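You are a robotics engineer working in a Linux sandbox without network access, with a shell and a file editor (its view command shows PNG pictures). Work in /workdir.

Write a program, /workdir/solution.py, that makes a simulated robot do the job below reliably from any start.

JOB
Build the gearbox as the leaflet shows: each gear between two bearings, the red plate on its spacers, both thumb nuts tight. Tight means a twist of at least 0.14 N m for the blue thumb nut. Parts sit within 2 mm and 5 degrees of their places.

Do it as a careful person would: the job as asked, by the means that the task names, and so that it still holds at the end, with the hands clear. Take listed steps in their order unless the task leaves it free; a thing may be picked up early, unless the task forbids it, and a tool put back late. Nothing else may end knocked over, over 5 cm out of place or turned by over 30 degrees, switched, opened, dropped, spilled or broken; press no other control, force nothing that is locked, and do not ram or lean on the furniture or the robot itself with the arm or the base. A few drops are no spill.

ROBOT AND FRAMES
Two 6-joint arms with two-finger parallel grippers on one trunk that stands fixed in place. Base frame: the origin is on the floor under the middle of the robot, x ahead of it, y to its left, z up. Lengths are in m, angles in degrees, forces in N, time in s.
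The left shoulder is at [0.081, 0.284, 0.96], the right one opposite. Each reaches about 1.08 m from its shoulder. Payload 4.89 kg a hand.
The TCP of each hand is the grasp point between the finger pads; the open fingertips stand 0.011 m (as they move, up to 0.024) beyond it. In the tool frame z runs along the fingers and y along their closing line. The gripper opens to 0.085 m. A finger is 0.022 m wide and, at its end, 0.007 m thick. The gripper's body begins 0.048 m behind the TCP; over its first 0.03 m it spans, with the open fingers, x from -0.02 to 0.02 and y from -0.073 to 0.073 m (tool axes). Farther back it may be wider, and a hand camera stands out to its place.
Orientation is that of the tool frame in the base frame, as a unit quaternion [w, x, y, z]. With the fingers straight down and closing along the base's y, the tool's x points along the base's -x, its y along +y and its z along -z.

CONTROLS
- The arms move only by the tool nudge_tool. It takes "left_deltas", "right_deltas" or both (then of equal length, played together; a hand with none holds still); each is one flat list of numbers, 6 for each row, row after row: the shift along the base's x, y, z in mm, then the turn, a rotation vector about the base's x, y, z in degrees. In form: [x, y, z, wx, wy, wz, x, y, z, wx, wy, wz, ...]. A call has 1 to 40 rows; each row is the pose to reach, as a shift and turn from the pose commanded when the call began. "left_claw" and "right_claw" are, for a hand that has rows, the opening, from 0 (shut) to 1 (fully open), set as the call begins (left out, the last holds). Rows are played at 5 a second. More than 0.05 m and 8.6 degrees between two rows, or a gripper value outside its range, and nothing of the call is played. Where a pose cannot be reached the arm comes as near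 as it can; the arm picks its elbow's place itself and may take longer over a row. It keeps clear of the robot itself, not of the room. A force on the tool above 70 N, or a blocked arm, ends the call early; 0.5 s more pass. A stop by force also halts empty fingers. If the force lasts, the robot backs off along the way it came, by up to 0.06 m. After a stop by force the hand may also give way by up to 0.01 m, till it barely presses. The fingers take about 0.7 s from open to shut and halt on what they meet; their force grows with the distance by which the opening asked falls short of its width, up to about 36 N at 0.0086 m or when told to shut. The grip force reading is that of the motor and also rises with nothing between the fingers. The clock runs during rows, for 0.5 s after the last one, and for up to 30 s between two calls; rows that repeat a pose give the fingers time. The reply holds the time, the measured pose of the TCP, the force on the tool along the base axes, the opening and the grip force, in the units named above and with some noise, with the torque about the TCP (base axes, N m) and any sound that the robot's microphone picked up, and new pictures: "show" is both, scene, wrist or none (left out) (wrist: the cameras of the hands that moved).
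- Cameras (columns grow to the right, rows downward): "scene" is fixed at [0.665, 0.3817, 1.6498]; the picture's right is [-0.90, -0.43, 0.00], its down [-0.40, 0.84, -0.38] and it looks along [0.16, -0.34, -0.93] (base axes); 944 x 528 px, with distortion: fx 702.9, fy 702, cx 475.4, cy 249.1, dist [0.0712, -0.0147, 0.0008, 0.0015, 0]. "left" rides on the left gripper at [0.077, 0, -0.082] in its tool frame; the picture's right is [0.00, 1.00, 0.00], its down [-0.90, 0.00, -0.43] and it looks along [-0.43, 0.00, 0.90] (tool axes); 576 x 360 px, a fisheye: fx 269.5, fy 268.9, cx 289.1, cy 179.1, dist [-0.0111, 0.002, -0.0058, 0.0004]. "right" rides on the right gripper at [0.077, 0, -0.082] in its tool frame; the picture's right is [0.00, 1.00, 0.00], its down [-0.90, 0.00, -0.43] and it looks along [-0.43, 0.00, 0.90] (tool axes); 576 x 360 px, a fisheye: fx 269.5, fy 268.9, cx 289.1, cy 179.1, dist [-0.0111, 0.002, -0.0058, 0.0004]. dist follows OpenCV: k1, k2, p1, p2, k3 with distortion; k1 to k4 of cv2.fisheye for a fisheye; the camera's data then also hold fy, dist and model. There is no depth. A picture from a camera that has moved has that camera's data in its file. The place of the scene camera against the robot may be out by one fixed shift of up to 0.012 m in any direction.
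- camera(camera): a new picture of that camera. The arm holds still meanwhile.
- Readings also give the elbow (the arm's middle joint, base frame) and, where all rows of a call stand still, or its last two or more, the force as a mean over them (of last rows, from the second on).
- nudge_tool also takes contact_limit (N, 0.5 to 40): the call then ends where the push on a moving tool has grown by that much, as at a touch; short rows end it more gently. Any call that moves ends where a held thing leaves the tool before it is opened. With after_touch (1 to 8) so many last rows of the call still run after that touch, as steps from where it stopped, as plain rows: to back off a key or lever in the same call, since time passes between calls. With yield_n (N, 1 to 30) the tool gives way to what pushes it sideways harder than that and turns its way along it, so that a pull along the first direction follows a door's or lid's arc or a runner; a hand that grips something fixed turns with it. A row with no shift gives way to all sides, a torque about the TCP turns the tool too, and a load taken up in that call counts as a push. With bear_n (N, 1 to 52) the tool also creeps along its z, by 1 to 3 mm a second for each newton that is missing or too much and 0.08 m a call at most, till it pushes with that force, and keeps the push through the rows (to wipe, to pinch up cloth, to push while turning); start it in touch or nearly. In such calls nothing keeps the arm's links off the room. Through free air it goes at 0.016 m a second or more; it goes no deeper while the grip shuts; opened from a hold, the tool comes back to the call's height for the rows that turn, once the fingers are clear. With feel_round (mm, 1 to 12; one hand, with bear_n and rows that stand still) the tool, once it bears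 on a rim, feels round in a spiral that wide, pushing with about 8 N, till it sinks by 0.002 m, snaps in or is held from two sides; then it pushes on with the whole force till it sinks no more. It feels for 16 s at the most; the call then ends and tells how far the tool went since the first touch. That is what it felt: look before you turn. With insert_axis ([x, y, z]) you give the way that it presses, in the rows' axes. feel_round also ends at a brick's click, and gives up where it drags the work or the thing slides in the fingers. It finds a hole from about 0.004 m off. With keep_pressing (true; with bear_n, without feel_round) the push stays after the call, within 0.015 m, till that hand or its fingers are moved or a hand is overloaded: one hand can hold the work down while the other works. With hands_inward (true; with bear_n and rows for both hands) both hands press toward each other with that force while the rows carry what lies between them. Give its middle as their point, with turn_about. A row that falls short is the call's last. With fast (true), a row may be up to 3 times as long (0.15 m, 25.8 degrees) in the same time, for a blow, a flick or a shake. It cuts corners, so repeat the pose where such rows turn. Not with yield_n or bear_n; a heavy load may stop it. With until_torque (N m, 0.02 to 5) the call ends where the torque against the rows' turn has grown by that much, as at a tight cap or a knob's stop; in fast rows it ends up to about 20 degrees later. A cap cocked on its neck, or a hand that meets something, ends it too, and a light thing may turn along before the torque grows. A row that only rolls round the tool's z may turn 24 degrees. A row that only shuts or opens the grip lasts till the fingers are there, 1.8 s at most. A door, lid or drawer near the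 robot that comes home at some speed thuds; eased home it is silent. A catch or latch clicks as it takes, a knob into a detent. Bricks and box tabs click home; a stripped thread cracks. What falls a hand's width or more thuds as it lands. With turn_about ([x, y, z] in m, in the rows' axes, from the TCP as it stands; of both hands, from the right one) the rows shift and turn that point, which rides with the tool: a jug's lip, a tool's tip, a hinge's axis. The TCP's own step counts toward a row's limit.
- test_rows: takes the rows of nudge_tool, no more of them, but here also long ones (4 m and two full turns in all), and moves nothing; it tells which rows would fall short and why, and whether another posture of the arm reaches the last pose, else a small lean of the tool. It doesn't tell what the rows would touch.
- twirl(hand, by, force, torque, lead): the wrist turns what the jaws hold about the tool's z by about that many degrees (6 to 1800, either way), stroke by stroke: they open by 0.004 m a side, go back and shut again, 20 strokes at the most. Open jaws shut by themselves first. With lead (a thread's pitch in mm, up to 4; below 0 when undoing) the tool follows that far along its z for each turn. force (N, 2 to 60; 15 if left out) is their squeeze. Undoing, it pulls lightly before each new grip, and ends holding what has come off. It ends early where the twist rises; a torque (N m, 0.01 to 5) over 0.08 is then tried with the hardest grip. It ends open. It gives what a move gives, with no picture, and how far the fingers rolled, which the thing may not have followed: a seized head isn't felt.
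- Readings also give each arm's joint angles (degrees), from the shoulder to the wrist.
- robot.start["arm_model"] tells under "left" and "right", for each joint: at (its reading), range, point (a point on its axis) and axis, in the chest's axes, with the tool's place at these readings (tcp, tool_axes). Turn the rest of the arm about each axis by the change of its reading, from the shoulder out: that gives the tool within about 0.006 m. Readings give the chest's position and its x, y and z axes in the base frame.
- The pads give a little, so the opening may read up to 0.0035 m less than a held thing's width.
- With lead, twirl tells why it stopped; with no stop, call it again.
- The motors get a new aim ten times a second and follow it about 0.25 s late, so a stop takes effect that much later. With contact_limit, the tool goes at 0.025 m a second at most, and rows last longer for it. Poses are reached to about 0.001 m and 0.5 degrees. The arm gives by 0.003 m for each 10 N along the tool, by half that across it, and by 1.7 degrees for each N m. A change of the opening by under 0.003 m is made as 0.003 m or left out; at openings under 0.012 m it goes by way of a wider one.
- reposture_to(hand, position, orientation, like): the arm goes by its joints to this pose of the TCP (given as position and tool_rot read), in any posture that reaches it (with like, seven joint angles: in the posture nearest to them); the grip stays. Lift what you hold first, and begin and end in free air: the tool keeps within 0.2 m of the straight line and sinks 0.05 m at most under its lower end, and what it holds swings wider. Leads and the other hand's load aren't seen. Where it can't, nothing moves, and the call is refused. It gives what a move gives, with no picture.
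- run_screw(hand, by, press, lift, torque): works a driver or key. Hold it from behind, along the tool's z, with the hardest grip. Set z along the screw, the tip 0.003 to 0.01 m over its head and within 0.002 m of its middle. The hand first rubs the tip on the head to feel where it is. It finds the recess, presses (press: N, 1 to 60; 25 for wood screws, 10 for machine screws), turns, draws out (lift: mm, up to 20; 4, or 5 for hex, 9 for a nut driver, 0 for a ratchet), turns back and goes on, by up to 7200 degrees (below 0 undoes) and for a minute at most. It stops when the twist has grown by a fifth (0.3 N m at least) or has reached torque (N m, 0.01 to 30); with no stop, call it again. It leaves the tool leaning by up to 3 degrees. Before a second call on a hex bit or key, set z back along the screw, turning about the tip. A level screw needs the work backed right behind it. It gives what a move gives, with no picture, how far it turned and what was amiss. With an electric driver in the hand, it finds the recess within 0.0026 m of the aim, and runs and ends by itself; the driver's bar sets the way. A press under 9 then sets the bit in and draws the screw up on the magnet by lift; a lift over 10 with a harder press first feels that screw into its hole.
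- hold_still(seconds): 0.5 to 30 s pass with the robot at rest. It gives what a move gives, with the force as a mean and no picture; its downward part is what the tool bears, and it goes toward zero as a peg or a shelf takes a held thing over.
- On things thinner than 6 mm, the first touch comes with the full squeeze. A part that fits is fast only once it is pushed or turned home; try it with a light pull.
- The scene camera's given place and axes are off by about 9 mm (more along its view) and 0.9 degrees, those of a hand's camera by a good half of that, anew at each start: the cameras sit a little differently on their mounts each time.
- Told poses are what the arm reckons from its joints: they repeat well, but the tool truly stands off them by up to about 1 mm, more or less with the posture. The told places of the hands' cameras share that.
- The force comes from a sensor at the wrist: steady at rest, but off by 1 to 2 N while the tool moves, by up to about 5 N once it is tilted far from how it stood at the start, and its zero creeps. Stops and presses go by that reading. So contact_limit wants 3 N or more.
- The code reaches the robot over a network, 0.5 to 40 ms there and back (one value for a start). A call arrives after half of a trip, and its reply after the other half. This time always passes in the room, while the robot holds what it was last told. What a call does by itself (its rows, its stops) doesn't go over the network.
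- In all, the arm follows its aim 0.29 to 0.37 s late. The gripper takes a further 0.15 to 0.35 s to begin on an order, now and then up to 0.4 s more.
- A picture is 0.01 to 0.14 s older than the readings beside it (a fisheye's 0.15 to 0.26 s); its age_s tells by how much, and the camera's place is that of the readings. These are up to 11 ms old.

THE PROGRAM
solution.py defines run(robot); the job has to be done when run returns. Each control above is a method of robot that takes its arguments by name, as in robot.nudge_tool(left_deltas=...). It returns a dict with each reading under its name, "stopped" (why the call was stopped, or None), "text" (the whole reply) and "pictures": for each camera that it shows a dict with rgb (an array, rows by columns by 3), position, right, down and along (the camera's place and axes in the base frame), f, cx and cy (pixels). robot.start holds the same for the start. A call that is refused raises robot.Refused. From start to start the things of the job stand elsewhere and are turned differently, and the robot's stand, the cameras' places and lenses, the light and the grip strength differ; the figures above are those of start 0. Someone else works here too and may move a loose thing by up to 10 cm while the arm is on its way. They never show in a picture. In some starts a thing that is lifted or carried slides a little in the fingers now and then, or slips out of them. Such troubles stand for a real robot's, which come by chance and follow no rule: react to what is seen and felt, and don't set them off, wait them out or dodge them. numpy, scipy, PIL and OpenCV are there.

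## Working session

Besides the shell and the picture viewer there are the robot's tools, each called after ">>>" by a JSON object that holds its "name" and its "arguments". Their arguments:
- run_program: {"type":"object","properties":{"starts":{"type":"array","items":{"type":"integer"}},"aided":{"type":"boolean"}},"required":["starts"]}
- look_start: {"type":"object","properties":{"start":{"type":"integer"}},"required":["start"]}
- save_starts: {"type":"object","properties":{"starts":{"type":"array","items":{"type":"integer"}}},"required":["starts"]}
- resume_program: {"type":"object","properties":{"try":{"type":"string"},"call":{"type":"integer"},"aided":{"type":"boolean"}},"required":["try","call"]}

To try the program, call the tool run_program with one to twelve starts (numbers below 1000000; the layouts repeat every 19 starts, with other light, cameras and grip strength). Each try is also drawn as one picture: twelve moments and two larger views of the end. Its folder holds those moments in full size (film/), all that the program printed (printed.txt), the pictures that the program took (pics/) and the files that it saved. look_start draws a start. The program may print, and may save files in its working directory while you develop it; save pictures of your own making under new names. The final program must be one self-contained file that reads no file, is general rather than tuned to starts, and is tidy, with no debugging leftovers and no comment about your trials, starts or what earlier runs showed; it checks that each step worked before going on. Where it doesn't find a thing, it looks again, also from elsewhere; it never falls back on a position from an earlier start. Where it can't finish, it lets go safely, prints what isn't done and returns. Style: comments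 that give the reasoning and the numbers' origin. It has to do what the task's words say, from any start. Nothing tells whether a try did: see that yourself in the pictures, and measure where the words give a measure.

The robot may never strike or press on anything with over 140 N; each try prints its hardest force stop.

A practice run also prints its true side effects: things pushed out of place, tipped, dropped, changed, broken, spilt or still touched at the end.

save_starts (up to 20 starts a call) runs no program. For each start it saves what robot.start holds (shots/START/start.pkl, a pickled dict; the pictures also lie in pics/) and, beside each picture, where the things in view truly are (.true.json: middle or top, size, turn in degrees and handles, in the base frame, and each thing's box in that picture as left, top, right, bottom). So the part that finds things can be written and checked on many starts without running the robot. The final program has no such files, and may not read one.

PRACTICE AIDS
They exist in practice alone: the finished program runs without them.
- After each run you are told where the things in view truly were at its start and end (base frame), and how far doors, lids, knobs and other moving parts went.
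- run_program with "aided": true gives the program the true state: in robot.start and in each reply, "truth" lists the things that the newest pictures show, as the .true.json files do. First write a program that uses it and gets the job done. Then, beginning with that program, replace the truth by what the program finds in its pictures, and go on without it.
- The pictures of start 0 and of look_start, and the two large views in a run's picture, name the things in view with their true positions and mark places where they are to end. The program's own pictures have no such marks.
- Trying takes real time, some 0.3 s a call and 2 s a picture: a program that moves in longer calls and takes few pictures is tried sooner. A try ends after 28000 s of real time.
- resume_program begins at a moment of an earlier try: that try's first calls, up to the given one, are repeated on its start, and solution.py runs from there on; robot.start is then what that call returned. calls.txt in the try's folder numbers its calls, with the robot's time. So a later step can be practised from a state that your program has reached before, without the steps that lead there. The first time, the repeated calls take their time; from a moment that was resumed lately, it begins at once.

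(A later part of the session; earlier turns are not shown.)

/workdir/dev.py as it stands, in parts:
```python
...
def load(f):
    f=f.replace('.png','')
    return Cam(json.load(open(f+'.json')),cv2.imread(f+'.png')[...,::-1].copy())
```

```bash
cd /workdir; cat xlib.py; ls runs; cat collect_main.py; cat t_find.py; cat shots/7/pics/*scene*.true.json | head -c 5000
```

```text
import numpy as np, os, sys, pickle
from scipy.spatial.transform import Rotation as Rot
DOWN=np.diag([-1.,1,-1])
def q2R(q): return Rot.from_quat([q[1],q[2],q[3],q[0]]).as_matrix()
def Rz(d): return Rot.from_euler('z',d,degrees=True).as_matrix()
def Ry(d): return Rot.from_euler('y',d,degrees=True).as_matrix()
def Rx(d): return Rot.from_euler('x',d,degrees=True).as_matrix()
LOG=[]
class H:
    def __init__(s,robot,name):
        s.r=robot;s.n=name;s.upd(robot.start);s.cp=s.p.copy();s.cR=s.R.copy()
    def upd(s,o):
        s.o=o
        s.p=np.array(o[s.n+'_position']);s.R=q2R(o[s.n+'_tool_rot']);s.F=np.array(o[s.n+'_ft_force']);s.gap=o[s.n+'_finger_gap']
    def go(s,p,R=None,claw=None,step=0.03,hold=0,quiet=False,**k):
        R=s.cR if R is None else R
        d=np.array(p)-s.cp; w=Rot.from_matrix(R@s.cR.T).as_rotvec(degrees=True)
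        n=int(max(1,np.ceil(np.linalg.norm(d)/step),np.ceil(np.linalg.norm(w)/8)))
        rows=[np.r_[d*1000,w]*(i+1)/n for i in range(n)]+[np.r_[d*1000,w]]*hold
        a={s.n+'_deltas':[float(x) for x in np.ravel(rows)]}
        if claw is not None:a[s.n+'_claw']=claw
        o=s.r.nudge_tool(**a,**k);s.upd(o)
        s.cp=np.array(p,float);s.cR=R
        snd=[l for l in o['text'].split('\n') if not l.startswith(('t:','left','right','chest'))]
        if not quiet: print(s.n[0],np.round(p,4),'err',np.round((s.p-s.cp)*1000,1),np.round(Rot.from_matrix(s.R@s.cR.T).as_rotvec(degrees=True),1),o[s.n+'_ft_force'],o[s.n+'_finger_gap'],o[s.n+'_grip_force'],o['t'],[x[:110] for x in snd])
        if o['stopped'] or 'bear_n' in k: s.cp=s.p.copy()
        if o.get('pictures'): s.keep(o)
        return o
    def keep(s,o):
        LOG.append({k:v for k,v in o.items()});pickle.dump(LOG,open('log.pkl','wb'))
    def pic(s,name=None):
        o=s.r.camera(camera=name or s.n);s.keep(o);return o
def tip(g): return np.interp(g,[0,.012,.025,.038,.051,.064,.085],[.024,.0246,.024,.0229,.0208,.018,.0111])
C={'right':np.array([824.49,0.91])*1e-3,'left':np.array([824.7,0.33])*1e-3}
def site(h,s): return C[h.n]+s*np.array([-0.0052,1])
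def pick(h,xy,d,ztip,R):
    h.go([*xy,0.88],R,claw=min(1,(d+0.014)/0.085),quiet=True)
    h.go([*xy,ztip+tip(d)],R,step=0.015,hold=1,quiet=True)
    h.go(h.cp,claw=0,hold=1)
    h.go([*xy,0.88],R,quiet=True)
def place(h,xy,d,ztip,R,above=0.012,show='none',lim=6):
    h.go([*xy,0.88],R,quiet=True)
    h.go([*xy,ztip+tip(d)+above],R,step=0.02,hold=1,quiet=True)
    h.go([*xy,ztip+tip(d)-0.006],R,step=0.002,contact_limit=lim)
    print('   tip z at touch',round(h.p[2]-tip(d),4),'expected',ztip)
    h.go(h.cp,claw=(d+0.010)/0.085,hold=2,quiet=True)
    h.go(h.cp+[0,0,0.03],hold=1);h.cp=h.p.copy()
    h.go([*xy,0.87],R,show=show,hold=2,quiet=True)
RL=Rz(-90)@DOWN;RR=Rz(90)@DOWN
002_start1
003_start1
004_start1
005_start1
006_start1
007_start1
008_start18
008_start2
008_start4
008_start7
009_start0
009_start1
009_start10
009_start3
009_start5
009_start6
009_start8
009_start9
010_start11
010_start12
010_start13
010_start14
010_start15
010_start16
010_start17
"""Build the gearbox in the leaflet's order: lower bearings, gears, upper bearings,
spacers, red plate, thumb nuts.

Each hand first calibrates its own camera on the base plate.  Every part is then found
by fitting its outline to close-up pictures, gripped in a way that a reach and clearance
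model allows, checked in the hand, and let down until it is felt to be home.
Lengths are in metres and angles in radians unless a name says otherwise.
"""
import itertools

import cv2
import numpy as np
from scipy import ndimage
from scipy.optimize import least_squares
from scipy.spatial.transform import Rotation

MM = 0.001
DEG = np.pi / 180
UP = np.array([0.0, 0.0, 1.0])


class Trouble(Exception):
    """A step did not work out; the text says how."""


# ---------------------------------------------------------------- geometry

DOWN = np.diag([-1.0, 1.0, -1.0])  # fingers straight down, camera towards the robot


def unit(v):
    return v / np.maximum(np.linalg.norm(v, axis=-1, keepdims=True), 1e-12)


def turn(vector):
    """Rotation matrix of a rotation vector (or a stack of them)."""
    return Rotation.from_rotvec(vector).as_matrix()


def turn_between(a, b):
    """Rotation vector that takes orientation a to orientation b."""
    return Rotation.from_matrix(b @ a.T).as_rotvec()


def heading(angle):
    return np.stack([np.cos(angle), np.sin(angle), np.zeros_like(angle)], -1)


def wrap(angle):
    return (angle + np.pi) % (2 * np.pi) - np.pi


def swing_to(axis):
    """Rotation vector of the shortest turn from the vertical to this axis."""
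    return unit(np.cross(UP, axis)) * np.arccos(np.clip(axis[2], -1, 1))


def tool_frame(yaw, swing=(0.0, 0.0, 0.0)):
    return turn(swing) @ turn(UP * yaw) @ DOWN


def yaw_and_swing(frame):
    swing = swing_to(-frame[:, 2])
    flat = turn(-swing) @ frame @ DOWN
    return np.arctan2(flat[1, 0], flat[0, 0]), swing


class View:
    def __init__(self, picture, arm):
        self.rec=dict(picture=picture,hand=arm.name,place=arm.place.copy(),frame=arm.frame.copy(),opening=arm.opening,truth=arm.reply.get('truth'))


# ---------------------------------------------------------------- one arm

CAMERA_AT = np.array([0.077, 0.0, -0.082])  # in the tool frame, as given
CAMERA_AXES = np.array([[0.0, 1.0, 0.0], [-0.9023, 0.0, -0.4311], [-0.4311, 0.0, 0.9023]]).T
FULL_OPENING = 0.085


def tip_reach(opening):
    """How far the fingertips stand beyond the TCP: they swing on a linkage (touched on a table)."""
    return np.interp(opening, [0.0, 0.012, 0.025, 0.038, 0.051, 0.064, 0.085],
                     [0.0244, 0.0245, 0.024, 0.0229, 0.0208, 0.018, 0.0111])


class Arm:
    """Moves one hand to absolute poses, knows what it can reach and takes its pictures."""

    def __init__(self, robot, name):
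        self.robot, self.name = robot, name
        self.side = 1 if name == "left" else -1
        self.mount = np.zeros(6)  # the camera's shift and turn on its mount, once calibrated
        self._measure_links(robot.start)
        self._read(robot.start)
        self._resync()

    def _measure_links(self, start):
        model = start["arm_model"][self.name]
        point, axis = np.array(model["point"]), np.array(model["axis"])
        across = axis[1]

        def flat(v):
            return np.linalg.norm(v - (v @ across) * across)

        self.shoulder = point[0] + start["chest position"]
        self.stretch = flat(point[3] - point[1]) + flat(point[4] - point[3])
        self.offset = (point[5] - point[0]) @ across
        self.wrist_link = abs((point[6] - point[5]) @ axis[5])
        self.hand_length = abs((np.array(model["tcp"]) - point[5]) @ axis[6])

    def _read(self, reply):
        w, x, y, z = reply[self.name + "_tool_rot"]
        self.place = np.array(reply[self.name + "_position"])
        self.frame = Rotation.from_quat([x, y, z, w]).as_matrix()
        self.force = np.array(reply[self.name + "_ft_force"])
        self.torque = np.array(reply[self.name + "_wrist_torque"])
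        self.opening = reply[self.name + "_finger_gap"]
        self.reply = reply

    def _resync(self):
        self.aim, self.aim_frame = self.place.copy(), self.frame.copy()

    def posture(self, place, frame):
        """Shoulder pan, wrist roll, spare reach and the wrist's joints for (stacks of) poses."""
        along = frame[..., 2]
        outer = place - self.hand_length * along
        rel = outer - self.shoulder
        pan = (np.arctan2(rel[..., 1], rel[..., 0])
               - np.arcsin(self.offset / np.hypot(rel[..., 0], rel[..., 1])))
        across = heading(pan + np.pi / 2)
        link = unit(np.cross(along, across))
        inner = outer - self.wrist_link * link
        forearm = inner - self.offset * across
        spare = self.stretch - np.linalg.norm(forearm - self.shoulder, axis=-1)
        spare = np.where(np.abs(np.sum(along * across, -1)) < 0.94, spare, -1.0)  # wrist singularity
        roll = np.arctan2(np.sum(frame[..., 1] * link, -1), -np.sum(frame[..., 0] * link, -1))
        return pan, -roll, spare, np.stack([outer, inner, forearm], -2)

    def reaches(self, place, frame, margin=0.008):
        """The margin keeps the elbow bent; the roll joint ends at 175 degrees."""
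        _, roll, spare, _ = self.posture(place, frame)
        return (spare > margin) & (np.abs(roll) < 165 * DEG)

    def _unwound(self, place, frame):
        """Yaw and swing, with the yaw counted the way that the roll joint has to go."""
        pan, roll, _, _ = self.posture(place, frame)
        yaw, swing = yaw_and_swing(frame)
        return pan + roll + wrap(yaw - pan - roll), swing

    def _leg(self, start, end, step):
        """Poses from start to end, eased at both ends and within a row's limits."""
        (yaw0, swing0), (yaw1, swing1) = self._unwound(*start), self._unwound(*end)
        angle = np.linalg.norm(swing1 - swing0) + abs(yaw1 - yaw0)
        count = int(max(1, np.ceil(np.linalg.norm(end[0] - start[0]) / step - 1e-6),
                        np.ceil(angle / (8.3 * DEG))))
        speeds = np.r_[0.5, np.ones(count - 1), 0.5] if count > 2 and step > 0.01 else np.ones(count)
        return [(start[0] + s * (end[0] - start[0]),
                 tool_frame(yaw0 + s * (yaw1 - yaw0), swing0 + s * (swing1 - swing0)))
                for s in np.cumsum(speeds) / speeds.sum()]

    def play(self, poses, opening=None, **options):
        """Play poses as the rows of one call.  Returns why it stopped, or None."""
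        rows = [np.r_[(p - self.aim) / MM, turn_between(self.aim_frame, f) / DEG] for p, f in poses]
        options[self.name + "_deltas"] = [float(v) for v in np.ravel(rows)]
        if opening is not None:
            options[self.name + "_claw"] = float(np.clip(opening / FULL_OPENING, 0, 1))
        self._read(self.robot.nudge_tool(**options))
        self.aim, self.aim_frame = poses[-1]
        # A stop or a pose out of reach leaves the commanded pose near where the tool is.
        off = np.linalg.norm(self.place - self.aim) - 0.3 * MM * np.linalg.norm(self.force)
        if (self.reply["stopped"] or off > 2 * MM
                or np.linalg.norm(turn_between(self.frame, self.aim_frame)) > 1.5 * DEG):
            self._resync()
        return self.reply["stopped"]

    def move(self, *stops, step=0.045, settle=0, opening=None, **options):
        """Go through (place, frame) stops in straight legs, in as few calls as the limits allow."""
        poses, last = [], (self.aim, self.aim_frame)
        for stop in stops:
            poses += [last] * bool(poses) + self._leg(last, stop, step)
            last = stop
        poses += [last] * settle
        while poses:
            turns = [np.linalg.norm(turn_between(self.aim_frame, f)) for _, f in poses[:40]]
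            count = next((i for i, t in enumerate(turns) if t > 168 * DEG), len(turns))
            now, poses = poses[:count], poses[count:]
            stopped = self.play(now, opening, **{k: v for k, v in options.items()
                                                 if k != "show" or not poses})
            opening = None
            if stopped:
                return stopped
        return None

    def shift(self, by, **options):
        return self.move((self.aim + by, self.aim_frame), **options)

    def grip(self, opening, **options):
        self.shift(np.zeros(3), opening=opening, settle=1, **options)

    def look(self, *stops, **options):
        """Go there and take a picture; two still rows let it catch up with the readings."""
        stopped = self.move(*(stops or [(self.aim, self.aim_frame)]), settle=2, show="wrist", **options)
        if stopped:
            raise Trouble(f"the {self.name} arm was stopped on its way: {stopped}")
        return View(self.reply["pictures"][self.name], self)


import data,main as M,numpy as np,cv2,time,pickle,sys
from main import *
MT=pickle.load(open('mounts.pkl','rb'))
for k in map(int,sys.argv[1:]):
    T,b,V,arms=data.views(k,M,MT[k]);t0=time.time()
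    vs=[v for v in V if v.tag in('overview','survey','cal')]
    board=Thing(BOARD,b,np.eye(3));ground=Terrain(board,[]);found=[Thing(BASE,b+[.035,0,.008],np.eye(3))]
    line=''
    for kind,n in((SMALL_GEAR,1),(LARGE_BEARING,2),(NUT,2),(SMALL_BEARING,4),(LARGE_GEAR,1),(SPACER,2),(MEDIUM_GEAR,1)):
        line+=' |'+kind.name[:1]+kind.name.split()[-1][:1]
        tr=[t for t in T if data.kind_of(M,t['name']) is kind]
        for spot,s in itertools.islice(candidates(vs,kind,board,ground),n+1):
            th,q=locate(nearest_views(vs,spot),kind,spot,ground)
            t=min(tr,key=lambda t:np.linalg.norm(t['centre']-th.centre));e=np.linalg.norm(t['centre']-th.centre)/MM
            dt=tilt_of(th.frame)/DEG-t['tilt']
            line+=' %.2f'%q+('x' if e>12 else '' if e<1.6 and abs(dt)<4 else '(%.1f,%d)'%(e,dt))
    print(k,line,'%.0fs'%(time.time()-t0),flush=True)
{"time_s": 0.0, "things": [{"name": "small sealed bearing", "centre": [0.79, 0.225, 0.752], "size": [0.022, 0.022, 0.008], "yaw": -90.0, "tilt": 0, "foot_top_z": [0.748, 0.756], "box": [335, 252, 351, 266]}, {"name": "small sealed bearing", "centre": [0.777, 0.143, 0.752], "size": [0.022, 0.022, 0.008], "yaw": 63.0, "tilt": 0, "foot_top_z": [0.748, 0.756], "box": [389, 252, 404, 268]}, {"name": "small gear", "centre": [0.875, 0.225, 0.767], "size": [0.027, 0.027, 0.032], "yaw": -90.0, "tilt": 0, "foot_top_z": [0.751, 0.783], "box": [327, 195, 348, 215]}, {"name": "small sealed bearing", "centre": [0.727, 0.225, 0.752], "size": [0.022, 0.022, 0.008], "yaw": 108.0, "tilt": 0, "foot_top_z": [0.748, 0.756], "box": [338, 290, 353, 305]}, {"name": "small sealed bearing", "centre": [0.715, 0.16, 0.752], "size": [0.022, 0.022, 0.008], "yaw": -90.0, "tilt": 0, "foot_top_z": [0.748, 0.756], "box": [381, 292, 397, 308]},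 {"name": "medium gear", "centre": [0.875, 0.155, 0.767], "size": [0.037, 0.037, 0.032], "yaw": -90.0, "tilt": 0, "foot_top_z": [0.751, 0.783], "box": [368, 186, 395, 214]}, {"name": "large sealed bearing", "centre": [0.79, -0.155, 0.752], "size": [0.028, 0.028, 0.008], "yaw": -90.0, "tilt": 0, "foot_top_z": [0.748, 0.756], "box": [575, 219, 594, 238]}, {"name": "large sealed bearing", "centre": [0.79, -0.225, 0.752], "size": [0.028, 0.028, 0.008], "yaw": -90.0, "tilt": 0, "foot_top_z": [0.748, 0.756], "box": [618, 214, 637, 232]}, {"name": "large gear", "centre": [0.866, -0.149, 0.764], "size": [0.053, 0.053, 0.032], "yaw": -145.0, "tilt": 26, "foot_top_z": [0.736, 0.792], "box": [554, 164, 591, 201]}, {"name": "gearbox top plate", "centre": [0.705, 0.0, 0.76], "size": [0.176, 0.044, 0.009], "yaw": -90.0, "tilt": 0, "foot_top_z": [0.756, 0.765], "box": [436, 270, 554, 313]}, {"name": "spacer sleeve", "centre": [0.625, 0.089, 0.746], "size": [0.014, 0.014, 0.028], "yaw": 98.0, "tilt": 90, "foot_top_z": [0.737, 0.756], "box": [436, 342, 450, 364]}, {"name": "spacer sleeve", "centre": [0.953, -0.035, 0.754], "size": [0.014, 0.014, 0.028], "yaw": 86.0, "tilt": 0, "foot_top_z": [0.74, 0.768], "box": [489, 138, 498, 154]}, {"name": "blue thumb nut", "centre": [0.908, 0.04, 0.755], "size": [0.022, 0.022, 0.014], "yaw": -90.0, "tilt": 0, "foot_top_z": [0.748, 0.762], "box": [445, 168, 459, 183]}, {"name": "blue thumb nut", "centre": [0.908, -0.04, 0.755], "size": [0.022, 0.022, 0.014], "yaw": -90.0, "tilt": 0, "foot_top_z": [0.748, 0.762], "box": [494, 162, 509, 177]}]}
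```

View /workdir/start0/pics/000_scene.png

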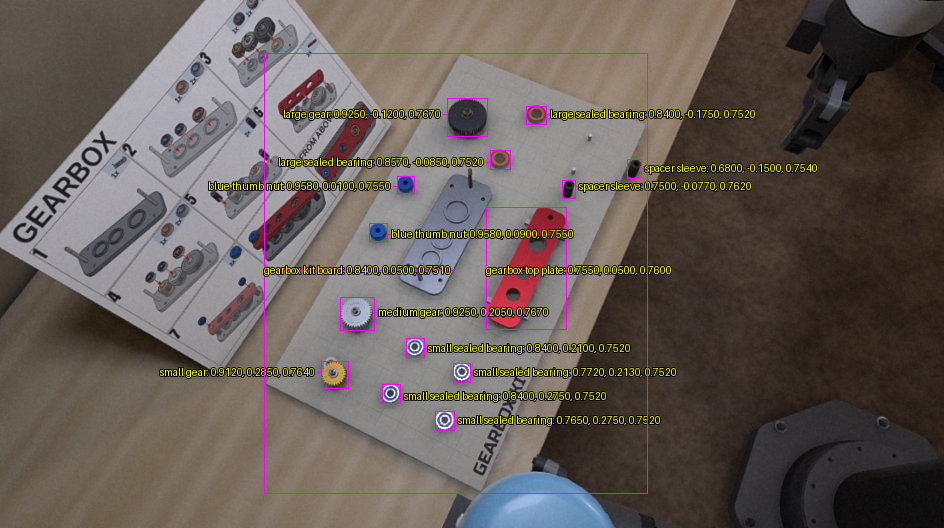

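```bash
cd /workdir; ls shots/7/pics; python3 - <<'E'
import json,glob
for k in range(19):
    T=json.load(open(glob.glob(f'shots/{k}/pics/*scene*.true.json')[0]))['things']
    b=[t for t in T if 'board' in t['name']]
    n=[t for t in T if 'top plate' in t['name']][0]
    print(k,len(T),'plate',n['centre'],n['yaw'],[ (t['centre'],t['tilt']) for t in T if 'spacer' in t['name']])
E
python3 -c "
import cv2
im=cv2.imread('shots/7/pics/000_scene.png');print(im.shape)
cv2.imwrite('v/s7.png',cv2.resize(im[100:420,300:680],None,fx=3,fy=3,interpolation=cv2.INTER_CUBIC))"
```

```text
000_left.json
000_left.png
000_left.true.json
000_right.json
000_right.png
000_right.true.json
000_scene.json
000_scene.png
000_scene.true.json
0 15 plate [0.755, 0.05, 0.76] -90.0 [([0.75, -0.077, 0.762], 0), ([0.68, -0.15, 0.754], 0)]
1 16 plate [0.705, 0.0, 0.76] -90.0 [([0.708, -0.12, 0.762], 0), ([0.645, -0.245, 0.762], 0)]
2 14 plate [0.755, 0.05, 0.76] -90.0 [([1.002, -0.014, 0.754], 0), ([0.883, -0.182, 0.762], 0)]
3 16 plate [0.705, 0.0, 0.76] -90.0 [([0.669, -0.208, 0.762], 0), ([0.742, -0.142, 0.762], 0)]
4 16 plate [0.705, 0.0, 0.76] -90.0 [([0.688, -0.295, 0.746], 90), ([0.722, -0.118, 0.762], 0)]
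5 16 plate [0.705, -0.05, 0.76] -90.0 [([0.692, -0.301, 0.762], 0), ([0.88, -0.281, 0.762], 0)]
6 16 plate [0.705, -0.1, 0.76] -90.0 [([0.777, -0.216, 0.762], 0), ([0.932, -0.302, 0.762], 0)]
7 14 plate [0.705, 0.0, 0.76] -90.0 [([0.625, 0.089, 0.746], 90), ([0.953, -0.035, 0.754], 0)]
8 16 plate [0.705, 0.05, 0.76] -90.0 [([0.719, -0.207, 0.762], 0), ([0.644, -0.241, 0.754], 0)]
9 16 plate [0.705, -0.05, 0.76] -90.0 [([0.893, -0.046, 0.762], 0), ([0.629, -0.204, 0.754], 0)]
10 14 plate [0.705, 0.0, 0.76] -90.0 [([0.905, 0.118, 0.762], 0), ([0.65, -0.054, 0.762], 0)]
11 15 plate [0.755, 0.05, 0.76] -90.0 [([0.756, -0.074, 0.762], 0), ([0.702, -0.244, 0.754], 0)]
12 16 plate [0.705, 0.0, 0.76] -90.0 [([0.953, -0.056, 0.754], 0), ([0.717, -0.293, 0.754], 0)]
13 16 plate [0.705, 0.1, 0.76] -90.0 [([0.747, -0.093, 0.762], 0), ([0.904, -0.019, 0.762], 0)]
14 15 plate [0.755, 0.05, 0.76] -90.0 [([0.938, -0.211, 0.762], 0), ([0.972, -0.058, 0.762], 0)]
15 15 plate [0.705, 0.1, 0.76] -90.0 [([0.626, -0.111, 0.754], 0), ([0.659, -0.026, 0.762], 0)]
16 16 plate [0.705, 0.0, 0.76] -90.0 [([0.927, -0.077, 0.762], 0), ([0.866, -0.231, 0.762], 0)]
17 16 plate [0.705, -0.1, 0.76] -90.0 [([0.66, -0.282, 0.762], 0), ([0.704, -0.22, 0.762], 0)]
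18 16 plate [0.705, 0.05, 0.76] -90.0 [([0.653, -0.082, 0.762], 0), ([0.912, -0.061, 0.762], 0)]
(528, 944, 3)
```

View /workdir/v/s7.png

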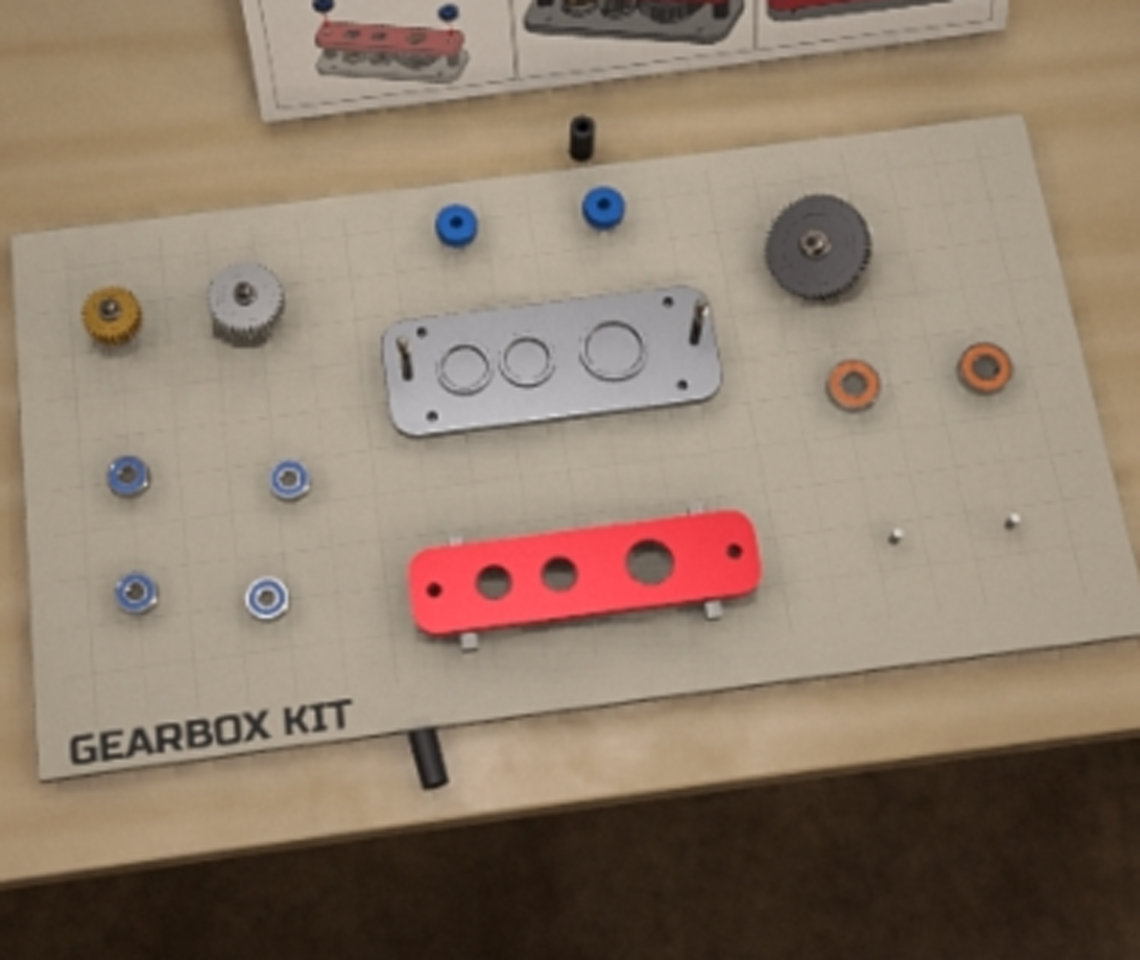

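```bash
cd /workdir; head -40 runs/006_start1/printed.txt | cut -c1-230; echo ....; cut -c1-400 runs/007_start1/printed.txt | head -60; ls runs/007_start1; cat runs/007_start1/solution.py 2>/dev/null | head -50
```

```text
l [0.79   0.16   0.7766] err [-0.6 -0.3 -0.6] [ 0.1 -0.1  0.2] [-0.6, 0.3, 0.2] 0.022 42.0 6.7 []
l [0.8246 0.0132 0.7786] err [-0.1 -0.1  6.1] [ 0.1 -0.1  0.2] [-0.2, 0.0, 1.0] 0.022 41.9 14.3 ['stopped in row 10 (left hand): the force on the tool changed by as much as was asked; the commanded pose now l']
   tip z at touch 0.7606 expected 0.7605
l [0.8245 0.0131 0.8147] err [-0.4  0.2 -0.2] [ 0.1 -0.1  0.2] [0.0, 0.1, -0.1] 0.0316 0.0 17.2 []
l [0.715  0.16   0.7766] err [ 0.1  0.1 -0.5] [ 0.1 -0.1  0.2] [0.1, -0.6, 0.3] 0.022 42.0 24.5 []
l [0.8245 0.0461 0.7786] err [ 0.5 -0.4  5.9] [ 0.1 -0.1  0.2] [-0.4, -0.2, 1.4] 0.022 41.9 32.2 ['stopped in row 10 (left hand): the force on the tool changed by as much as was asked; the commanded pose now l']
   tip z at touch 0.7604 expected 0.7605
l [0.825  0.0457 0.8145] err [-0.8 -0.2  0.2] [ 0.1 -0.1  0.2] [0.3, -0.2, -0.5] 0.0316 0.1 35.1 []
r [ 0.79   -0.155   0.7762] err [0.3 0.  0.5] [ 0.   0.2 -0.2] [0.1, -1.4, 0.3] 0.028 41.5 45.8 []
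r [ 0.8247 -0.0316  0.7782] err [ 0.1 -0.4  6.3] [ 0.   0.2 -0.2] [0.5, -0.8, 0.9] 0.028 41.7 53.2 ['stopped in row 10 (right hand): the force on the tool changed by as much as was asked; the commanded pose now ']
   tip z at touch 0.7608 expected 0.7605
r [ 0.8248 -0.032   0.8145] err [-0.2  0.1 -0.2] [ 0.   0.2 -0.2] [-0.2, -0.6, -0.4] 0.0376 0.0 56.1 []
gears
r [ 0.875  -0.17    0.7824] err [-0.3  0.2  0.3] [ 0.   0.2 -0.2] [0.1, -1.2, -0.4] 0.0528 41.1 63.6 []
r [ 0.8247 -0.0316  0.7824] err [ 0.2 -0.1  6.5] [ 0.   0.2 -0.2] [-0.1, -1.1, -0.2] 0.0528 41.1 70.8 ['stopped in row 10 (right hand): the force on the tool changed by as much as was asked; the commanded pose now ']
   tip z at touch 0.7685 expected 0.768
r [ 0.8249 -0.0317  0.8189] err [ 0.   0.3 -0.4] [ 0.   0.2 -0.2] [0.4, -0.8, -0.6] 0.0628 0.1 73.7 []
l [0.875 0.155 0.785] err [ 0.4  0.2 -0.3] [ 0.1 -0.1  0.2] [0.2, -0.2, 0.6] 0.0368 41.8 84.0 []
l [0.8246 0.0132 0.785 ] err [1.1 0.2 5.8] [ 0.1 -0.1  0.2] [0.0, 0.0, 0.8] 0.0368 42.1 92.0 ['stopped in row 13 (left hand): the force on the tool changed by as much as was asked; the commanded pose now l']
   tip z at touch 0.7678 expected 0.768
l [0.8257 0.0134 0.8208] err [-0.1  0.  -0.2] [ 0.1 -0.1  0.2] [-0.7, 0.2, -0.2] 0.0468 0.0 94.8 []
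l [0.875  0.225  0.7858] err [-0.4  0.3  0.4] [ 0.1 -0.1  0.2] [0.4, 0.3, 0.6] 0.0268 41.9 102.3 []
l [0.8245 0.0461 0.7858] err [-0.2 -0.4  6.6] [ 0.1 -0.1  0.2] [0.2, 0.2, 1.3] 0.0268 41.5 110.8 ['stopped in row 14 (left hand): the force on the tool changed by as much as was asked; the commanded pose now l']
   tip z at touch 0.7686 expected 0.768
l [0.8243 0.0457 0.8224] err [-0.3  0.2 -0.2] [ 0.1 -0.1  0.2] [0.0, 0.5, 0.0] 0.0368 0.1 113.7 []
upper
l [0.778  0.236  0.7746] err [ 0.4 -0.1 -0.2] [0.2 0.  0.2] [0.2, 0.4, 0.9] 0.0212 42.2 121.2 []
l [0.8246 0.0132 0.8026] err [0.5 0.2 5.6] [ 0.1 -0.1  0.2] [0.1, 0.0, 1.1] 0.0212 42.2 129.0 ['stopped in row 10 (left hand): the force on the tool changed by as much as was asked; the commanded pose now l']
   tip z at touch 0.7841 expected 0.7845
l [0.8251 0.0134 0.8382] err [-0.8  0.1  0.1] [ 0.1 -0.1  0.2] [-0.1, 0.5, -0.4] 0.0324 0.0 131.9 []
l [0.718  0.243  0.7746] err [-0.2 -0.3 -0.4] [ 0.1 -0.1  0.2] [-0.1, 0.3, 0.1] 0.022 41.7 139.6 []
l [0.8245 0.0461 0.8026] err [-0.2 -0.3  5.5] [ 0.1 -0.1  0.2] [-0.3, 0.0, 1.4] 0.022 41.5 147.2 ['stopped in row 10 (left hand): the force on the tool changed by as much as was asked; the commanded pose now l']
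   tip z at touch 0.784 expected 0.7845
l [0.8243 0.0458 0.8381] err [ 0.4 -0.2 -0.5] [ 0.1 -0.1  0.2] [0.0, 0.3, 0.0] 0.0316 0.0 150.1 []
r [ 0.79   -0.225   0.7742] err [-0.2  0.4  0.2] [ 0.   0.2 -0.2] [-0.1, -0.6, -0.3] 0.028 41.5 159.6 []
r [ 0.8247 -0.0316  0.8022] err [0.1 0.1 6.1] [ 0.   0.  -0.2] [0.2, -0.7, 0.7] 0.028 41.7 168.7 ['stopped in row 10 (right hand): the force on the tool changed by as much as was asked; the commanded pose now ']
   tip z at touch 0.7846 expected 0.7845
r [ 0.8248 -0.0315  0.8383] err [-0.1  0.2 -0.2] [ 0.   0.2 -0.2] [-0.5, -1.3, -0.7] 0.0376 0.0 171.6 []
spacers
r [ 0.708  -0.12    0.7885] err [-0.1 -0.4 -0. ] [ 0.   0.2 -0.2] [-0.6, -0.9, -0.2] 0.0136 41.7 178.5 []
....
l [0.8 0.1 0.9] err [-0.1 -0.5  0.2] [-0.2  0.3  0.2] [-0.3, 0.4, 0.2] 0.0388 0.0 243.3 []
l [0.8904 0.0464 0.846 ] err [-0.8 -0.4 -0.6] [-0.2  0.3  0.1] [0.2, 0.4, 0.2] 0.0388 0.1 245.2 []
l [0.9041 0.0414 0.7776] err [-0.4 -0.5  0.1] [-0.2  0.3  0.1] [0.3, 0.4, 0.2] 0.0384 0.1 247.0 []
l [0.9041 0.0414 0.7776] err [-0.4 -0.5  0.1] [-0.2  0.2  0.1] [0.3, 0.3, 0.3] 0.0216 41.9 248.6 []
l [0.8865 0.0478 0.8656] err [-0.  -0.2 -0.5] [-0.2  0.3  0.1] [0.1, 0.1, -0.3] 0.0216 42.0 250.2 []
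l [0.8204 0.0778 0.8726] err [ 0.1 -0.3 -0.4] [-0.2  0.2  0.1] [0.4, 0.2, -0.1] 0.0216 42.0 251.5 []
l [0.8204 0.0778 0.8426] err [ 0.   0.  -0.1] [-0.2  0.2  0.1] [0.1, 0.7, 0.4] 0.0216 41.7 252.9 []
l [0.8204 0.0778 0.8226] err [-0.6  0.   6.1] [-0.1  0.1  0.1] [0.4, 0.2, 0.1] 0.0216 41.8 255.5 ['stopped in row 10 (left hand): the force on the tool changed by as much as was asked; the commanded pose now l']
nut bottom 0.7991370479853239
l [0.8198 0.0778 0.8287] err [ 1.1 -0.3  0. ] [-0.1  0.1  0.1] [-0.1, 0.2, 0.2] 0.0344 0.1 257.1 []
l [0.8198 0.0778 0.8587] err [ 0.5 -0.3 -0.1] [-0.1  0.1  0.1] [-0.3, 0.1, -0.4] 0.0344 0.2 258.3 []
l [0.8243 0.0763 0.87  ] err [-0.4 -0.3  0. ] [ 0.1 -0.1  0. ] [-0.2, -0.1, -0.1] 0.0344 0.0 260.0 []
[{'name': 'blue thumb nut', 'centre': [0.824, 0.076, 0.806], 'size': [0.022, 0.022, 0.014], 'yaw': -91.0, 'tilt': 0, 'foot_top_z': [0.799, 0.813]}, {'name': 'blue thumb nut', 'centre': [0.903, -0.029, 0.755], 'size': [0.022, 0.022, 0.014], 'yaw': -57.0, 'tilt': 0, 'foot_top_z': [0.748, 0.762]}]
l [0.8243 0.0763 0.8275] err [ 0.2 -0.6 -0.3] [ 0.1 -0.1 -0.1] [-0.3, 0.5, 0.9] 0.0344 0.1 261.8 []
['left_position: [0.8238, 0.0764, 0.8265]', 'left_tool_rot: [0.003, 0.0, 1.0, 0.001]', 'left_ft_force: [-0.3, 0.2, -0.1]', 'left_mean force: [-0.25, 0.18, 0.08]', 'left_wrist_torque: [-0.03, -0.03, 0.01]'] ['fingers rolled: 720.0', 'strokes: 6'] 312.4 [15.1, 56.5, 0.0, 52.4, 109.2, 90.2, 15.1]
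{'stopped': None, 't': 312.4, 'fingers rolled': 720.0, 'strokes': 6, 'pictures': {}}
['left_position: [0.8232, 0.0769, 0.8252]', 'left_tool_rot: [0.007, 0.001, 1.0, 0.002]', 'left_ft_force: [-1.0, 0.0, 0.0]', 'left_mean force: [-0.81, 0.1, 0.14]', 'left_wrist_torque: [-0.01, -0.12, 0.0]'] ['fingers rolled: 720.0', 'strokes: 6'] 363.6 [15.1, 56.3, 0.0, 53.0, 110.0, 90.4, 15.0]
{'stopped': None, 't': 363.6, 'fingers rolled': 720.0, 'strokes': 6, 'pictures': {}}
['left_position: [0.8227, 0.0773, 0.8234]', 'left_tool_rot: [0.007, -0.002, 1.0, 0.002]', 'left_ft_force: [-0.5, 0.1, -0.2]', 'left_mean force: [-0.2, 0.05, -0.12]', 'left_wrist_torque: [-0.03, -0.06, 0.0]'] ['fingers rolled: 720.0', 'strokes: 6'] 415.9 [15.1, 56.3, 0.0, 53.4, 110.3, 90.4, 15.3]
{'stopped': None, 't': 415.9, 'fingers rolled': 720.0, 'strokes': 6, 'pictures': {}}
['left_position: [0.8227, 0.0773, 0.8234]', 'left_tool_rot: [0.007, 0.168, 0.986, 0.001]', 'left_ft_force: [0.0, 0.1, -0.2]', 'left_mean force: [-0.03, 0.13, -0.17]', 'left_wrist_torque: [-0.03, 0.01, 0.01]'] ['fingers rolled: 10.0', 'strokes: 2', 'stopped: the twist at the wrist rose to the torque asked for'] 429.0 [15.0, 56.2, 0.0, 53.6, 110.6, 90.1, -4.4]
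{'stopped': 'the twist at the wrist rose to the torque asked for', 't': 429.0, 'fingers rolled': 10.0, 'strokes': 2, 'pictures': {}}
l [0.8227 0.0773 0.8734] err [-0.4 -0.2 -0. ] [0. 0. 0.] [0.1, 0.5, 0.0] 0.0328 0.1 430.4 []
calls.txt
film
film.png
log.pkl
pics
printed.txt
solution.py
import sys; sys.path.insert(0,'/workdir')
from xlib import *
def run(robot):
    r=H(robot,'right');l=H(robot,'left')
    r.go([0.72,-0.3,0.98],quiet=True)
    R=Rz(-20)@Ry(-12)@DOWN
    z=R[:,2]
    G=np.array([0.908,0.04,0.758])
    P=G-z*0.020
    l.go([0.80,0.1,0.9],R,claw=0.45)
    l.go(P-z*0.07,hold=2,show='wrist')
    l.go(P,step=0.015,hold=1)
    l.go(P,claw=0,hold=1)
    l.go(P-z*0.09,hold=2,show='wrist')
    T=np.r_[site(l,0.076),0.805+0.010+0.008]-z*0.020
    l.go(T+[0,0,0.03]);l.go(T,hold=2,show='wrist')
    l.go(T-[0,0,0.02],step=0.002,contact_limit=4)
    print('nut bottom',(l.p+z*0.020)[2]-0.010)
    l.go(l.cp,claw=0.4,hold=2)
    l.go(l.cp+[0,0,0.03],hold=1);l.cp=l.p.copy()
    S=site(l,0.076)
    o=l.go([*S,0.87],DOWN,hold=2,show='both')
    print([t for t in o['truth'] if 'nut' in t['name']])
    l.go([*S,0.8035+0.024],DOWN,step=0.01,hold=1)
    for i in range(4):
        o=robot.twirl(hand='left',by=720,force=15,torque=0.2,lead=1.0)
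        print(o['text'].split('\n')[1:6],[x for x in o['text'].split('\n') if not x.startswith(('t:','left_','right_','chest'))],o['t'],o['left_joint angles'])
        print({k:v for k,v in o.items() if not k.startswith(('left_','right_','chest','text','truth'))})
        if o['stopped']:break
    l.upd(o);l.cp=l.p.copy();l.cR=l.R.copy()
    l.go(l.cp+[0,0,0.05],hold=2,show='both')
```

```bash
cd /workdir; python3 - <<'E'
import pickle
L=pickle.load(open('runs/007_start1/log.pkl','rb'))
o=L[-1]
print({k:v for k,v in o.items() if k not in('pictures','truth','text')})
print(o['text'])
print({k:(v if k!='rgb' else 0) for k,v in o['pictures']['left'].items()})
print(o['truth'][:3])
E
grep -rh "commanded pose now" runs/00[2-7]*/printed.txt runs/00[2-7]*/calls.txt | cut -c1-400 | awk 'length>260' | head -3; head -20 runs/006_start1/calls.txt | cut -c1-250; sed -n 40,70p runs/006_start1/printed.txt | cut -c1-140; tail -20 runs/006_start1/solution.py
```

```text
{'stopped': None, 't': 430.4, 'left_position': [0.8223, 0.0771, 0.8734], 'left_tool_rot': [0.007, 0.168, 0.986, 0.001], 'left_ft_force': [0.1, 0.5, 0.0], 'left_mean force': [-0.06, 0.5, 0.3], 'left_wrist_torque': [-0.07, 0.03, -0.01], 'left_finger_gap': 0.0328, 'left_grip_force': 0.1, 'left_joint angles': [15.0, 53.6, 0.0, 50.9, 105.3, 90.1, -4.4], 'left_elbow': [0.3888, 0.3249, 1.212], 'right_position': [0.7207, -0.3, 0.9804], 'right_tool_rot': [0.0, 0.709, -0.705, 0.0], 'right_ft_force': [0.1, -0.9, -0.1], 'right_mean force': [0.16, -0.75, -0.25], 'right_wrist_torque': [0.12, 0.02, 0.0], 'right_finger_gap': 0.0536, 'right_grip_force': 0.1, 'right_joint angles': [-1.2, 25.8, 0.0, 82.1, 107.9, 90.0, -91.5], 'right_elbow': [0.2449, -0.4169, 1.3432], "left joints allow a turn about the tool's z of": [170.0, -180.0], 'chest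 position': [-0.0001, -0.0001, 0.9599], 'chest axes': [[1.0, 0.0, 0.0], [0.0, 1.0, 0.0], [0.0, 0.0, 1.0]]}
t: 430.4
left_position: [0.8223, 0.0771, 0.8734]
left_tool_rot: [0.007, 0.168, 0.986, 0.001]
left_ft_force: [0.1, 0.5, 0.0]
left_mean force: [-0.06, 0.5, 0.3]
left_wrist_torque: [-0.07, 0.03, -0.01]
left_finger_gap: 0.0328
left_grip_force: 0.1
left_joint angles: [15.0, 53.6, 0.0, 50.9, 105.3, 90.1, -4.4]
left_elbow: [0.3888, 0.3249, 1.212]
right_position: [0.7207, -0.3, 0.9804]
right_tool_rot: [0.0, 0.709, -0.705, 0.0]
right_ft_force: [0.1, -0.9, -0.1]
right_mean force: [0.16, -0.75, -0.25]
right_wrist_torque: [0.12, 0.02, 0.0]
right_finger_gap: 0.0536
right_grip_force: 0.1
right_joint angles: [-1.2, 25.8, 0.0, 82.1, 107.9, 90.0, -91.5]
right_elbow: [0.2449, -0.4169, 1.3432]
left joints allow a turn about the tool's z of: [170.0, -180.0]
chest position: [-0.0001, -0.0001, 0.9599]
chest axes: [[1.0, 0.0, 0.0], [0.0, 1.0, 0.0], [0.0, 0.0, 1.0]]
{'position': array([0.7485, 0.103 , 0.9545]), 'right': array([0.331 , 0.9437, 0.0034]), 'down': array([ 0.846 , -0.2983,  0.4418]), 'along': array([ 0.4179, -0.1433, -0.8971]), 'f': 269.5, 'cx': 289.1, 'cy': 179.1, 'fy': 268.9, 'dist': array([-0.0111,  0.002 , -0.0058,  0.0004]), 'model': 'fisheye', 'age_s': 0.219, 'rgb': 0}
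[{'name': 'small sealed bearing', 'centre': [0.823, 0.015, 0.786], 'size': [0.022, 0.022, 0.008], 'yaw': -43.0, 'tilt': 0, 'foot_top_z': [0.782, 0.79]}, {'name': 'small gear', 'centre': [0.823, 0.047, 0.773], 'size': [0.027, 0.027, 0.032], 'yaw': -89.0, 'tilt': 0, 'foot_top_z': [0.757, 0.789]}, {'name': 'small sealed bearing', 'centre': [0.823, 0.047, 0.786], 'size': [0.022, 0.022, 0.008], 'yaw': -176.0, 'tilt': 0, 'foot_top_z': [0.782, 0.79]}]
1 3.0 s nudge_tool
2 5.3 s nudge_tool
3 6.7 s nudge_tool
4 8.1 s nudge_tool
5 9.9 s nudge_tool
6 11.8 s nudge_tool
7 14.3 s nudge_tool
8 16.0 s nudge_tool
9 17.2 s nudge_tool
10 18.6 s nudge_tool
11 20.6 s nudge_tool
12 22.9 s nudge_tool
13 24.5 s nudge_tool
14 25.9 s nudge_tool
15 27.9 s nudge_tool
16 29.7 s nudge_tool
17 32.2 s nudge_tool
18 33.8 s nudge_tool
19 35.1 s nudge_tool
20 36.5 s nudge_tool
r [ 0.708  -0.12    0.7885] err [-0.1 -0.4 -0. ] [ 0.   0.2 -0.2] [-0.6, -0.9, -0.2] 0.0136 41.7 178.5 []
r [0.8241 0.0769 0.7905] err [-0.2 -0.6  5.8] [ 0.   0.2 -0.2] [0.1, -1.2, 1.3] 0.0136 42.2 190.2 ['stopped in row 31 (right hand): the forc
   tip z at touch 0.7718 expected 0.772
r [0.8239 0.0763 0.8263] err [0.  0.4 0.2] [ 0.   0.2 -0.2] [-0.1, -0.3, -0.4] 0.0244 0.0 193.1 []
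r [ 0.645  -0.245   0.7885] err [ 0.1 -0.3 -0.2] [ 0.   0.2 -0.2] [0.0, -1.3, 0.0] 0.014 42.1 201.6 []
r [ 0.8249 -0.0751  0.7905] err [ 0.1 -0.5  5.7] [ 0.   0.2 -0.2] [0.0, 0.1, -0.3] 0.014 41.8 213.6 ['stopped in row 31 (right hand): the fo
   tip z at touch 0.7717 expected 0.772
r [ 0.825  -0.0756  0.8262] err [ 0.1  0.  -0.1] [ 0.   0.2 -0.2] [0.6, -1.1, -1.2] 0.0236 0.1 216.4 []
plate
r [0.705  0.     0.7779] err [-0.1  0.5 -0. ] [ 0.   0.  -0.2] [0.2, -1.1, 0.1] 0.044 41.6 223.9 []
r [0.705 0.    0.88 ] err [-0.8  0.4 -0.2] [ 0.   0.  -0.2] [0.7, 0.0, -2.1] 0.044 41.8 226.6 []
r [0.8245 0.0009 0.7999] err [0.2 0.4 6.5] [ 0.   0.  -0.5] [-0.3, -0.9, -0.1] 0.044 41.8 233.6 ['stopped in row 18 (right hand): the force 
   tip z at touch 0.7845 expected 0.784
r [0.8247 0.0013 0.8364] err [-0.5 -0.1 -0.7] [0. 0. 0.] [0.2, -0.2, -0.4] 0.0536 0.1 236.4 []
nut
r [ 0.903  -0.029   0.7761] err [-19.6   3.4   9.7] [-1.  -0.8 21.8] [0.0, -0.5, -0.4] 0.0 32.8 244.0 ['stops so far: 1, the hardest at 70 N
r [ 0.8249 -0.0751  0.88  ] err [ -9.9  -0.3 -35.8] [-1.2 -1.2 21.9] [0.1, 0.0, -0.9] 0.006 0.2 246.8 ['stops so far: 1, the hardest at 70 N
r [ 0.8249 -0.0751  0.84  ] err [ -7.6  -3.4 -12.2] [-1.5 -2.3 21.8] [-9.7, -13.6, 42.0] 0.0084 8.1 248.8 ['stops so far: 1, the hardest at 
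r [ 0.8249 -0.0751  0.81  ] err [-6.4 -2.5 16.3] [-1.3 -2.2 22. ] [-0.4, -0.4, -1.5] 0.006 0.0 249.6 ['stops so far: 1, the hardest at 70 N'
nut bottom 0.7981615384615385
    pick(r,[0.875,-0.17],0.053,0.762,RR);place(r,site(r,-0.0325),0.053,0.768,RR,show='wrist');L()
    pick(l,[0.875,0.155],0.037,0.762,RL);place(l,site(l,0.0129),0.037,0.768,RL,above=0.02)
    pick(l,[0.875,0.225],0.027,0.762,RL);place(l,site(l,0.04575),0.027,0.768,RL,above=0.02,show='wrist')
    print('upper')
    pick(l,[0.778,0.236],0.022,0.7505,RL);place(l,site(l,0.0129),0.022,0.7845,RL)
    pick(l,[0.718,0.243],0.022,0.7505,RL);place(l,site(l,0.04575),0.022,0.7845,RL);Rr()
    pick(r,[0.79,-0.225],0.028,0.7505,RR);place(r,site(r,-0.0325),0.028,0.7845,RR,show='wrist')
    print('spacers')
    pick(r,[0.708,-0.12],0.014,0.764,RR);place(r,site(r,0.076),0.014,0.772,RR,above=0.055)
    pick(r,[0.645,-0.245],0.014,0.764,RR);place(r,site(r,-0.076),0.014,0.772,RR,above=0.055,show='wrist')
    print('plate')
    pick(r,[0.705,0],0.044,0.756,RR)
    r.go([0.705,0,0.88],hold=2,show='wrist')
    place(r,site(r,0),0.044,0.784,Rz(0.3)@RR,above=0.028,show='wrist')
    print('nut')
    pick(r,[0.903,-0.029],0.022,0.752,DOWN)
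    r.go([*site(r,-0.076),0.88],DOWN)
    r.go([*site(r,-0.076),0.84],DOWN,hold=2,show='wrist')
    r.go([*site(r,-0.076),0.81],DOWN,step=0.002,contact_limit=4)
    print('nut bottom',r.p[2]-tip(0.022)-0.004)
```

```bash
cd /workdir; cat t_flat.py t_cal.py; sed -n '/^def run/,$p' collect_solution.py
```

```text
import data,main as M,numpy as np,cv2,time
from main import *
for k in range(19):
    T,b,V,arms=data.views(k,M);t0=time.time()
    v=[V[0]]
    c,f=search_flat(v,BOARD,np.array([0.8,0,0.748]),(0.15,0.25),np.arange(-30,31,1.5)*DEG,0.003)
    c,f=refine(v,BOARD,c,f,FLAT)
    out=[(c-b,f,match(v,BOARD,c,f))];t1=time.time()
    for kind,z,o in((BARE_BASE,.008,.035),(PLATE,.017,-.085)):
        c2,f2=search_flat(v,kind,c+z*UP,(0.17,0.25),np.arange(0,360,4)*DEG,0.002)
        c2,f2=refine(v,kind,c2,f2,FLAT)
        out.append((c2-b-[o,0,0],f2,match(v,kind,c2,f2)))
    print(k,' | '.join('%5.1f %5.1f %6.1f  %.2f'%(d[0]/MM,d[1]/MM,np.degrees(np.arctan2(f[1,0],f[0,0])),s) for d,f,s in out),'%.1f %.1f'%(t1-t0,time.time()-t1))
import data,main as M,numpy as np,cv2,time,pickle
from main import *
out={}
for k in range(19):
    T,b,V,arms=data.views(k,M);t0=time.time();out[k]={}
    for h in('right','left'):
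        vs=[v for v in V if v.hand==h and v.tag=='cal']
        c0=b+[0.035,0,0.008]+np.random.randn(3)*[0.006,0.006,0]
        try: c,f=calibrate(arms[h],vs,c0,np.eye(3))
        except Trouble as e: print(e)
        x,r,n=calibrate.dbg
        d=(c-b-[0.035,0,0])/MM;d[2]=c[2]/MM-756
        print(k,h[0],n,'rms %.2f'%r.std(),'mount',np.round(x[:6],1),'base',np.round(d,2),'yaw %.2f'%np.degrees(np.arctan2(f[1,0],f[0,0])))
        out[k][h]=(arms[h].camera_at,arms[h].camera_axes);out[k][h+'_base']=(c,f)
pickle.dump(out,open('mounts.pkl','wb'));print(time.time()-t0)
def run(robot):
    t0=time.time()
    A={n:Arm(robot,n) for n in('left','right')};LOG=[]
    T={(t['name'],tuple(t['centre'])):t for t in robot.start['truth']};T=list(T.values())
    top=np.array([t for t in T if 'top plate' in t['name']][0]['centre'])
    board=top+[0.085,0,0];board[2]=0.748;base=board+[0.035,0,0.008]
    def look(a,tag,pose):
        v=a.look(pose);v.rec['tag']=tag;LOG.append(v.rec)
        e=np.linalg.norm(a.place-pose[0])
        if e>0.0015: print(tag,'short',e)
    for n in('right','left'):
        a=A[n];s=a.side
        a.move((a.aim,a.aim_frame),opening=0.085) if a.opening<0.08 else None
        if n=='right': look(a,'overview',(np.array([0.72,-0.03,1.02]),DOWN))
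        look(a,'survey',viewpoint(a,board+[0,s*0.17,0],0,dist=0.29,slant=12*DEG,rel=False))
        look(a,'cal',viewpoint(a,base,-s*90*DEG,slant=20*DEG,rel=False))
        look(a,'cal',viewpoint(a,base,0,tilt=24,rel=False))
        look(a,'cal',viewpoint(a,base,s*90*DEG,slant=20*DEG,rel=False))
        if n=='right': look(a,'plate',viewpoint(a,top,90*DEG,dist=0.18,slant=20*DEG,rel=False))
        k=1;seen=set()
        for t in sorted(T,key=lambda t:t['centre'][1]*s):
            nm=t['name'];c=np.array(t['centre'])
            if (c[1]>board[1])!=(s>0) or 'gearbox' in nm: continue
            if 'bearing' in nm or 'nut' in nm:
                if nm in seen: continue
                seen.add(nm);ys=[k*45]
            else: ys=[k*45,-k*45];k=-k
            for y in ys: look(a,(nm,t['centre']),viewpoint(a,c,y*DEG))
        a.move((np.array([0.52,board[1]+s*0.3,1.03]),DOWN))
    pickle.dump((T,board,LOG),open('log.pkl','wb'))
    print('real',time.time()-t0,len(LOG))
```

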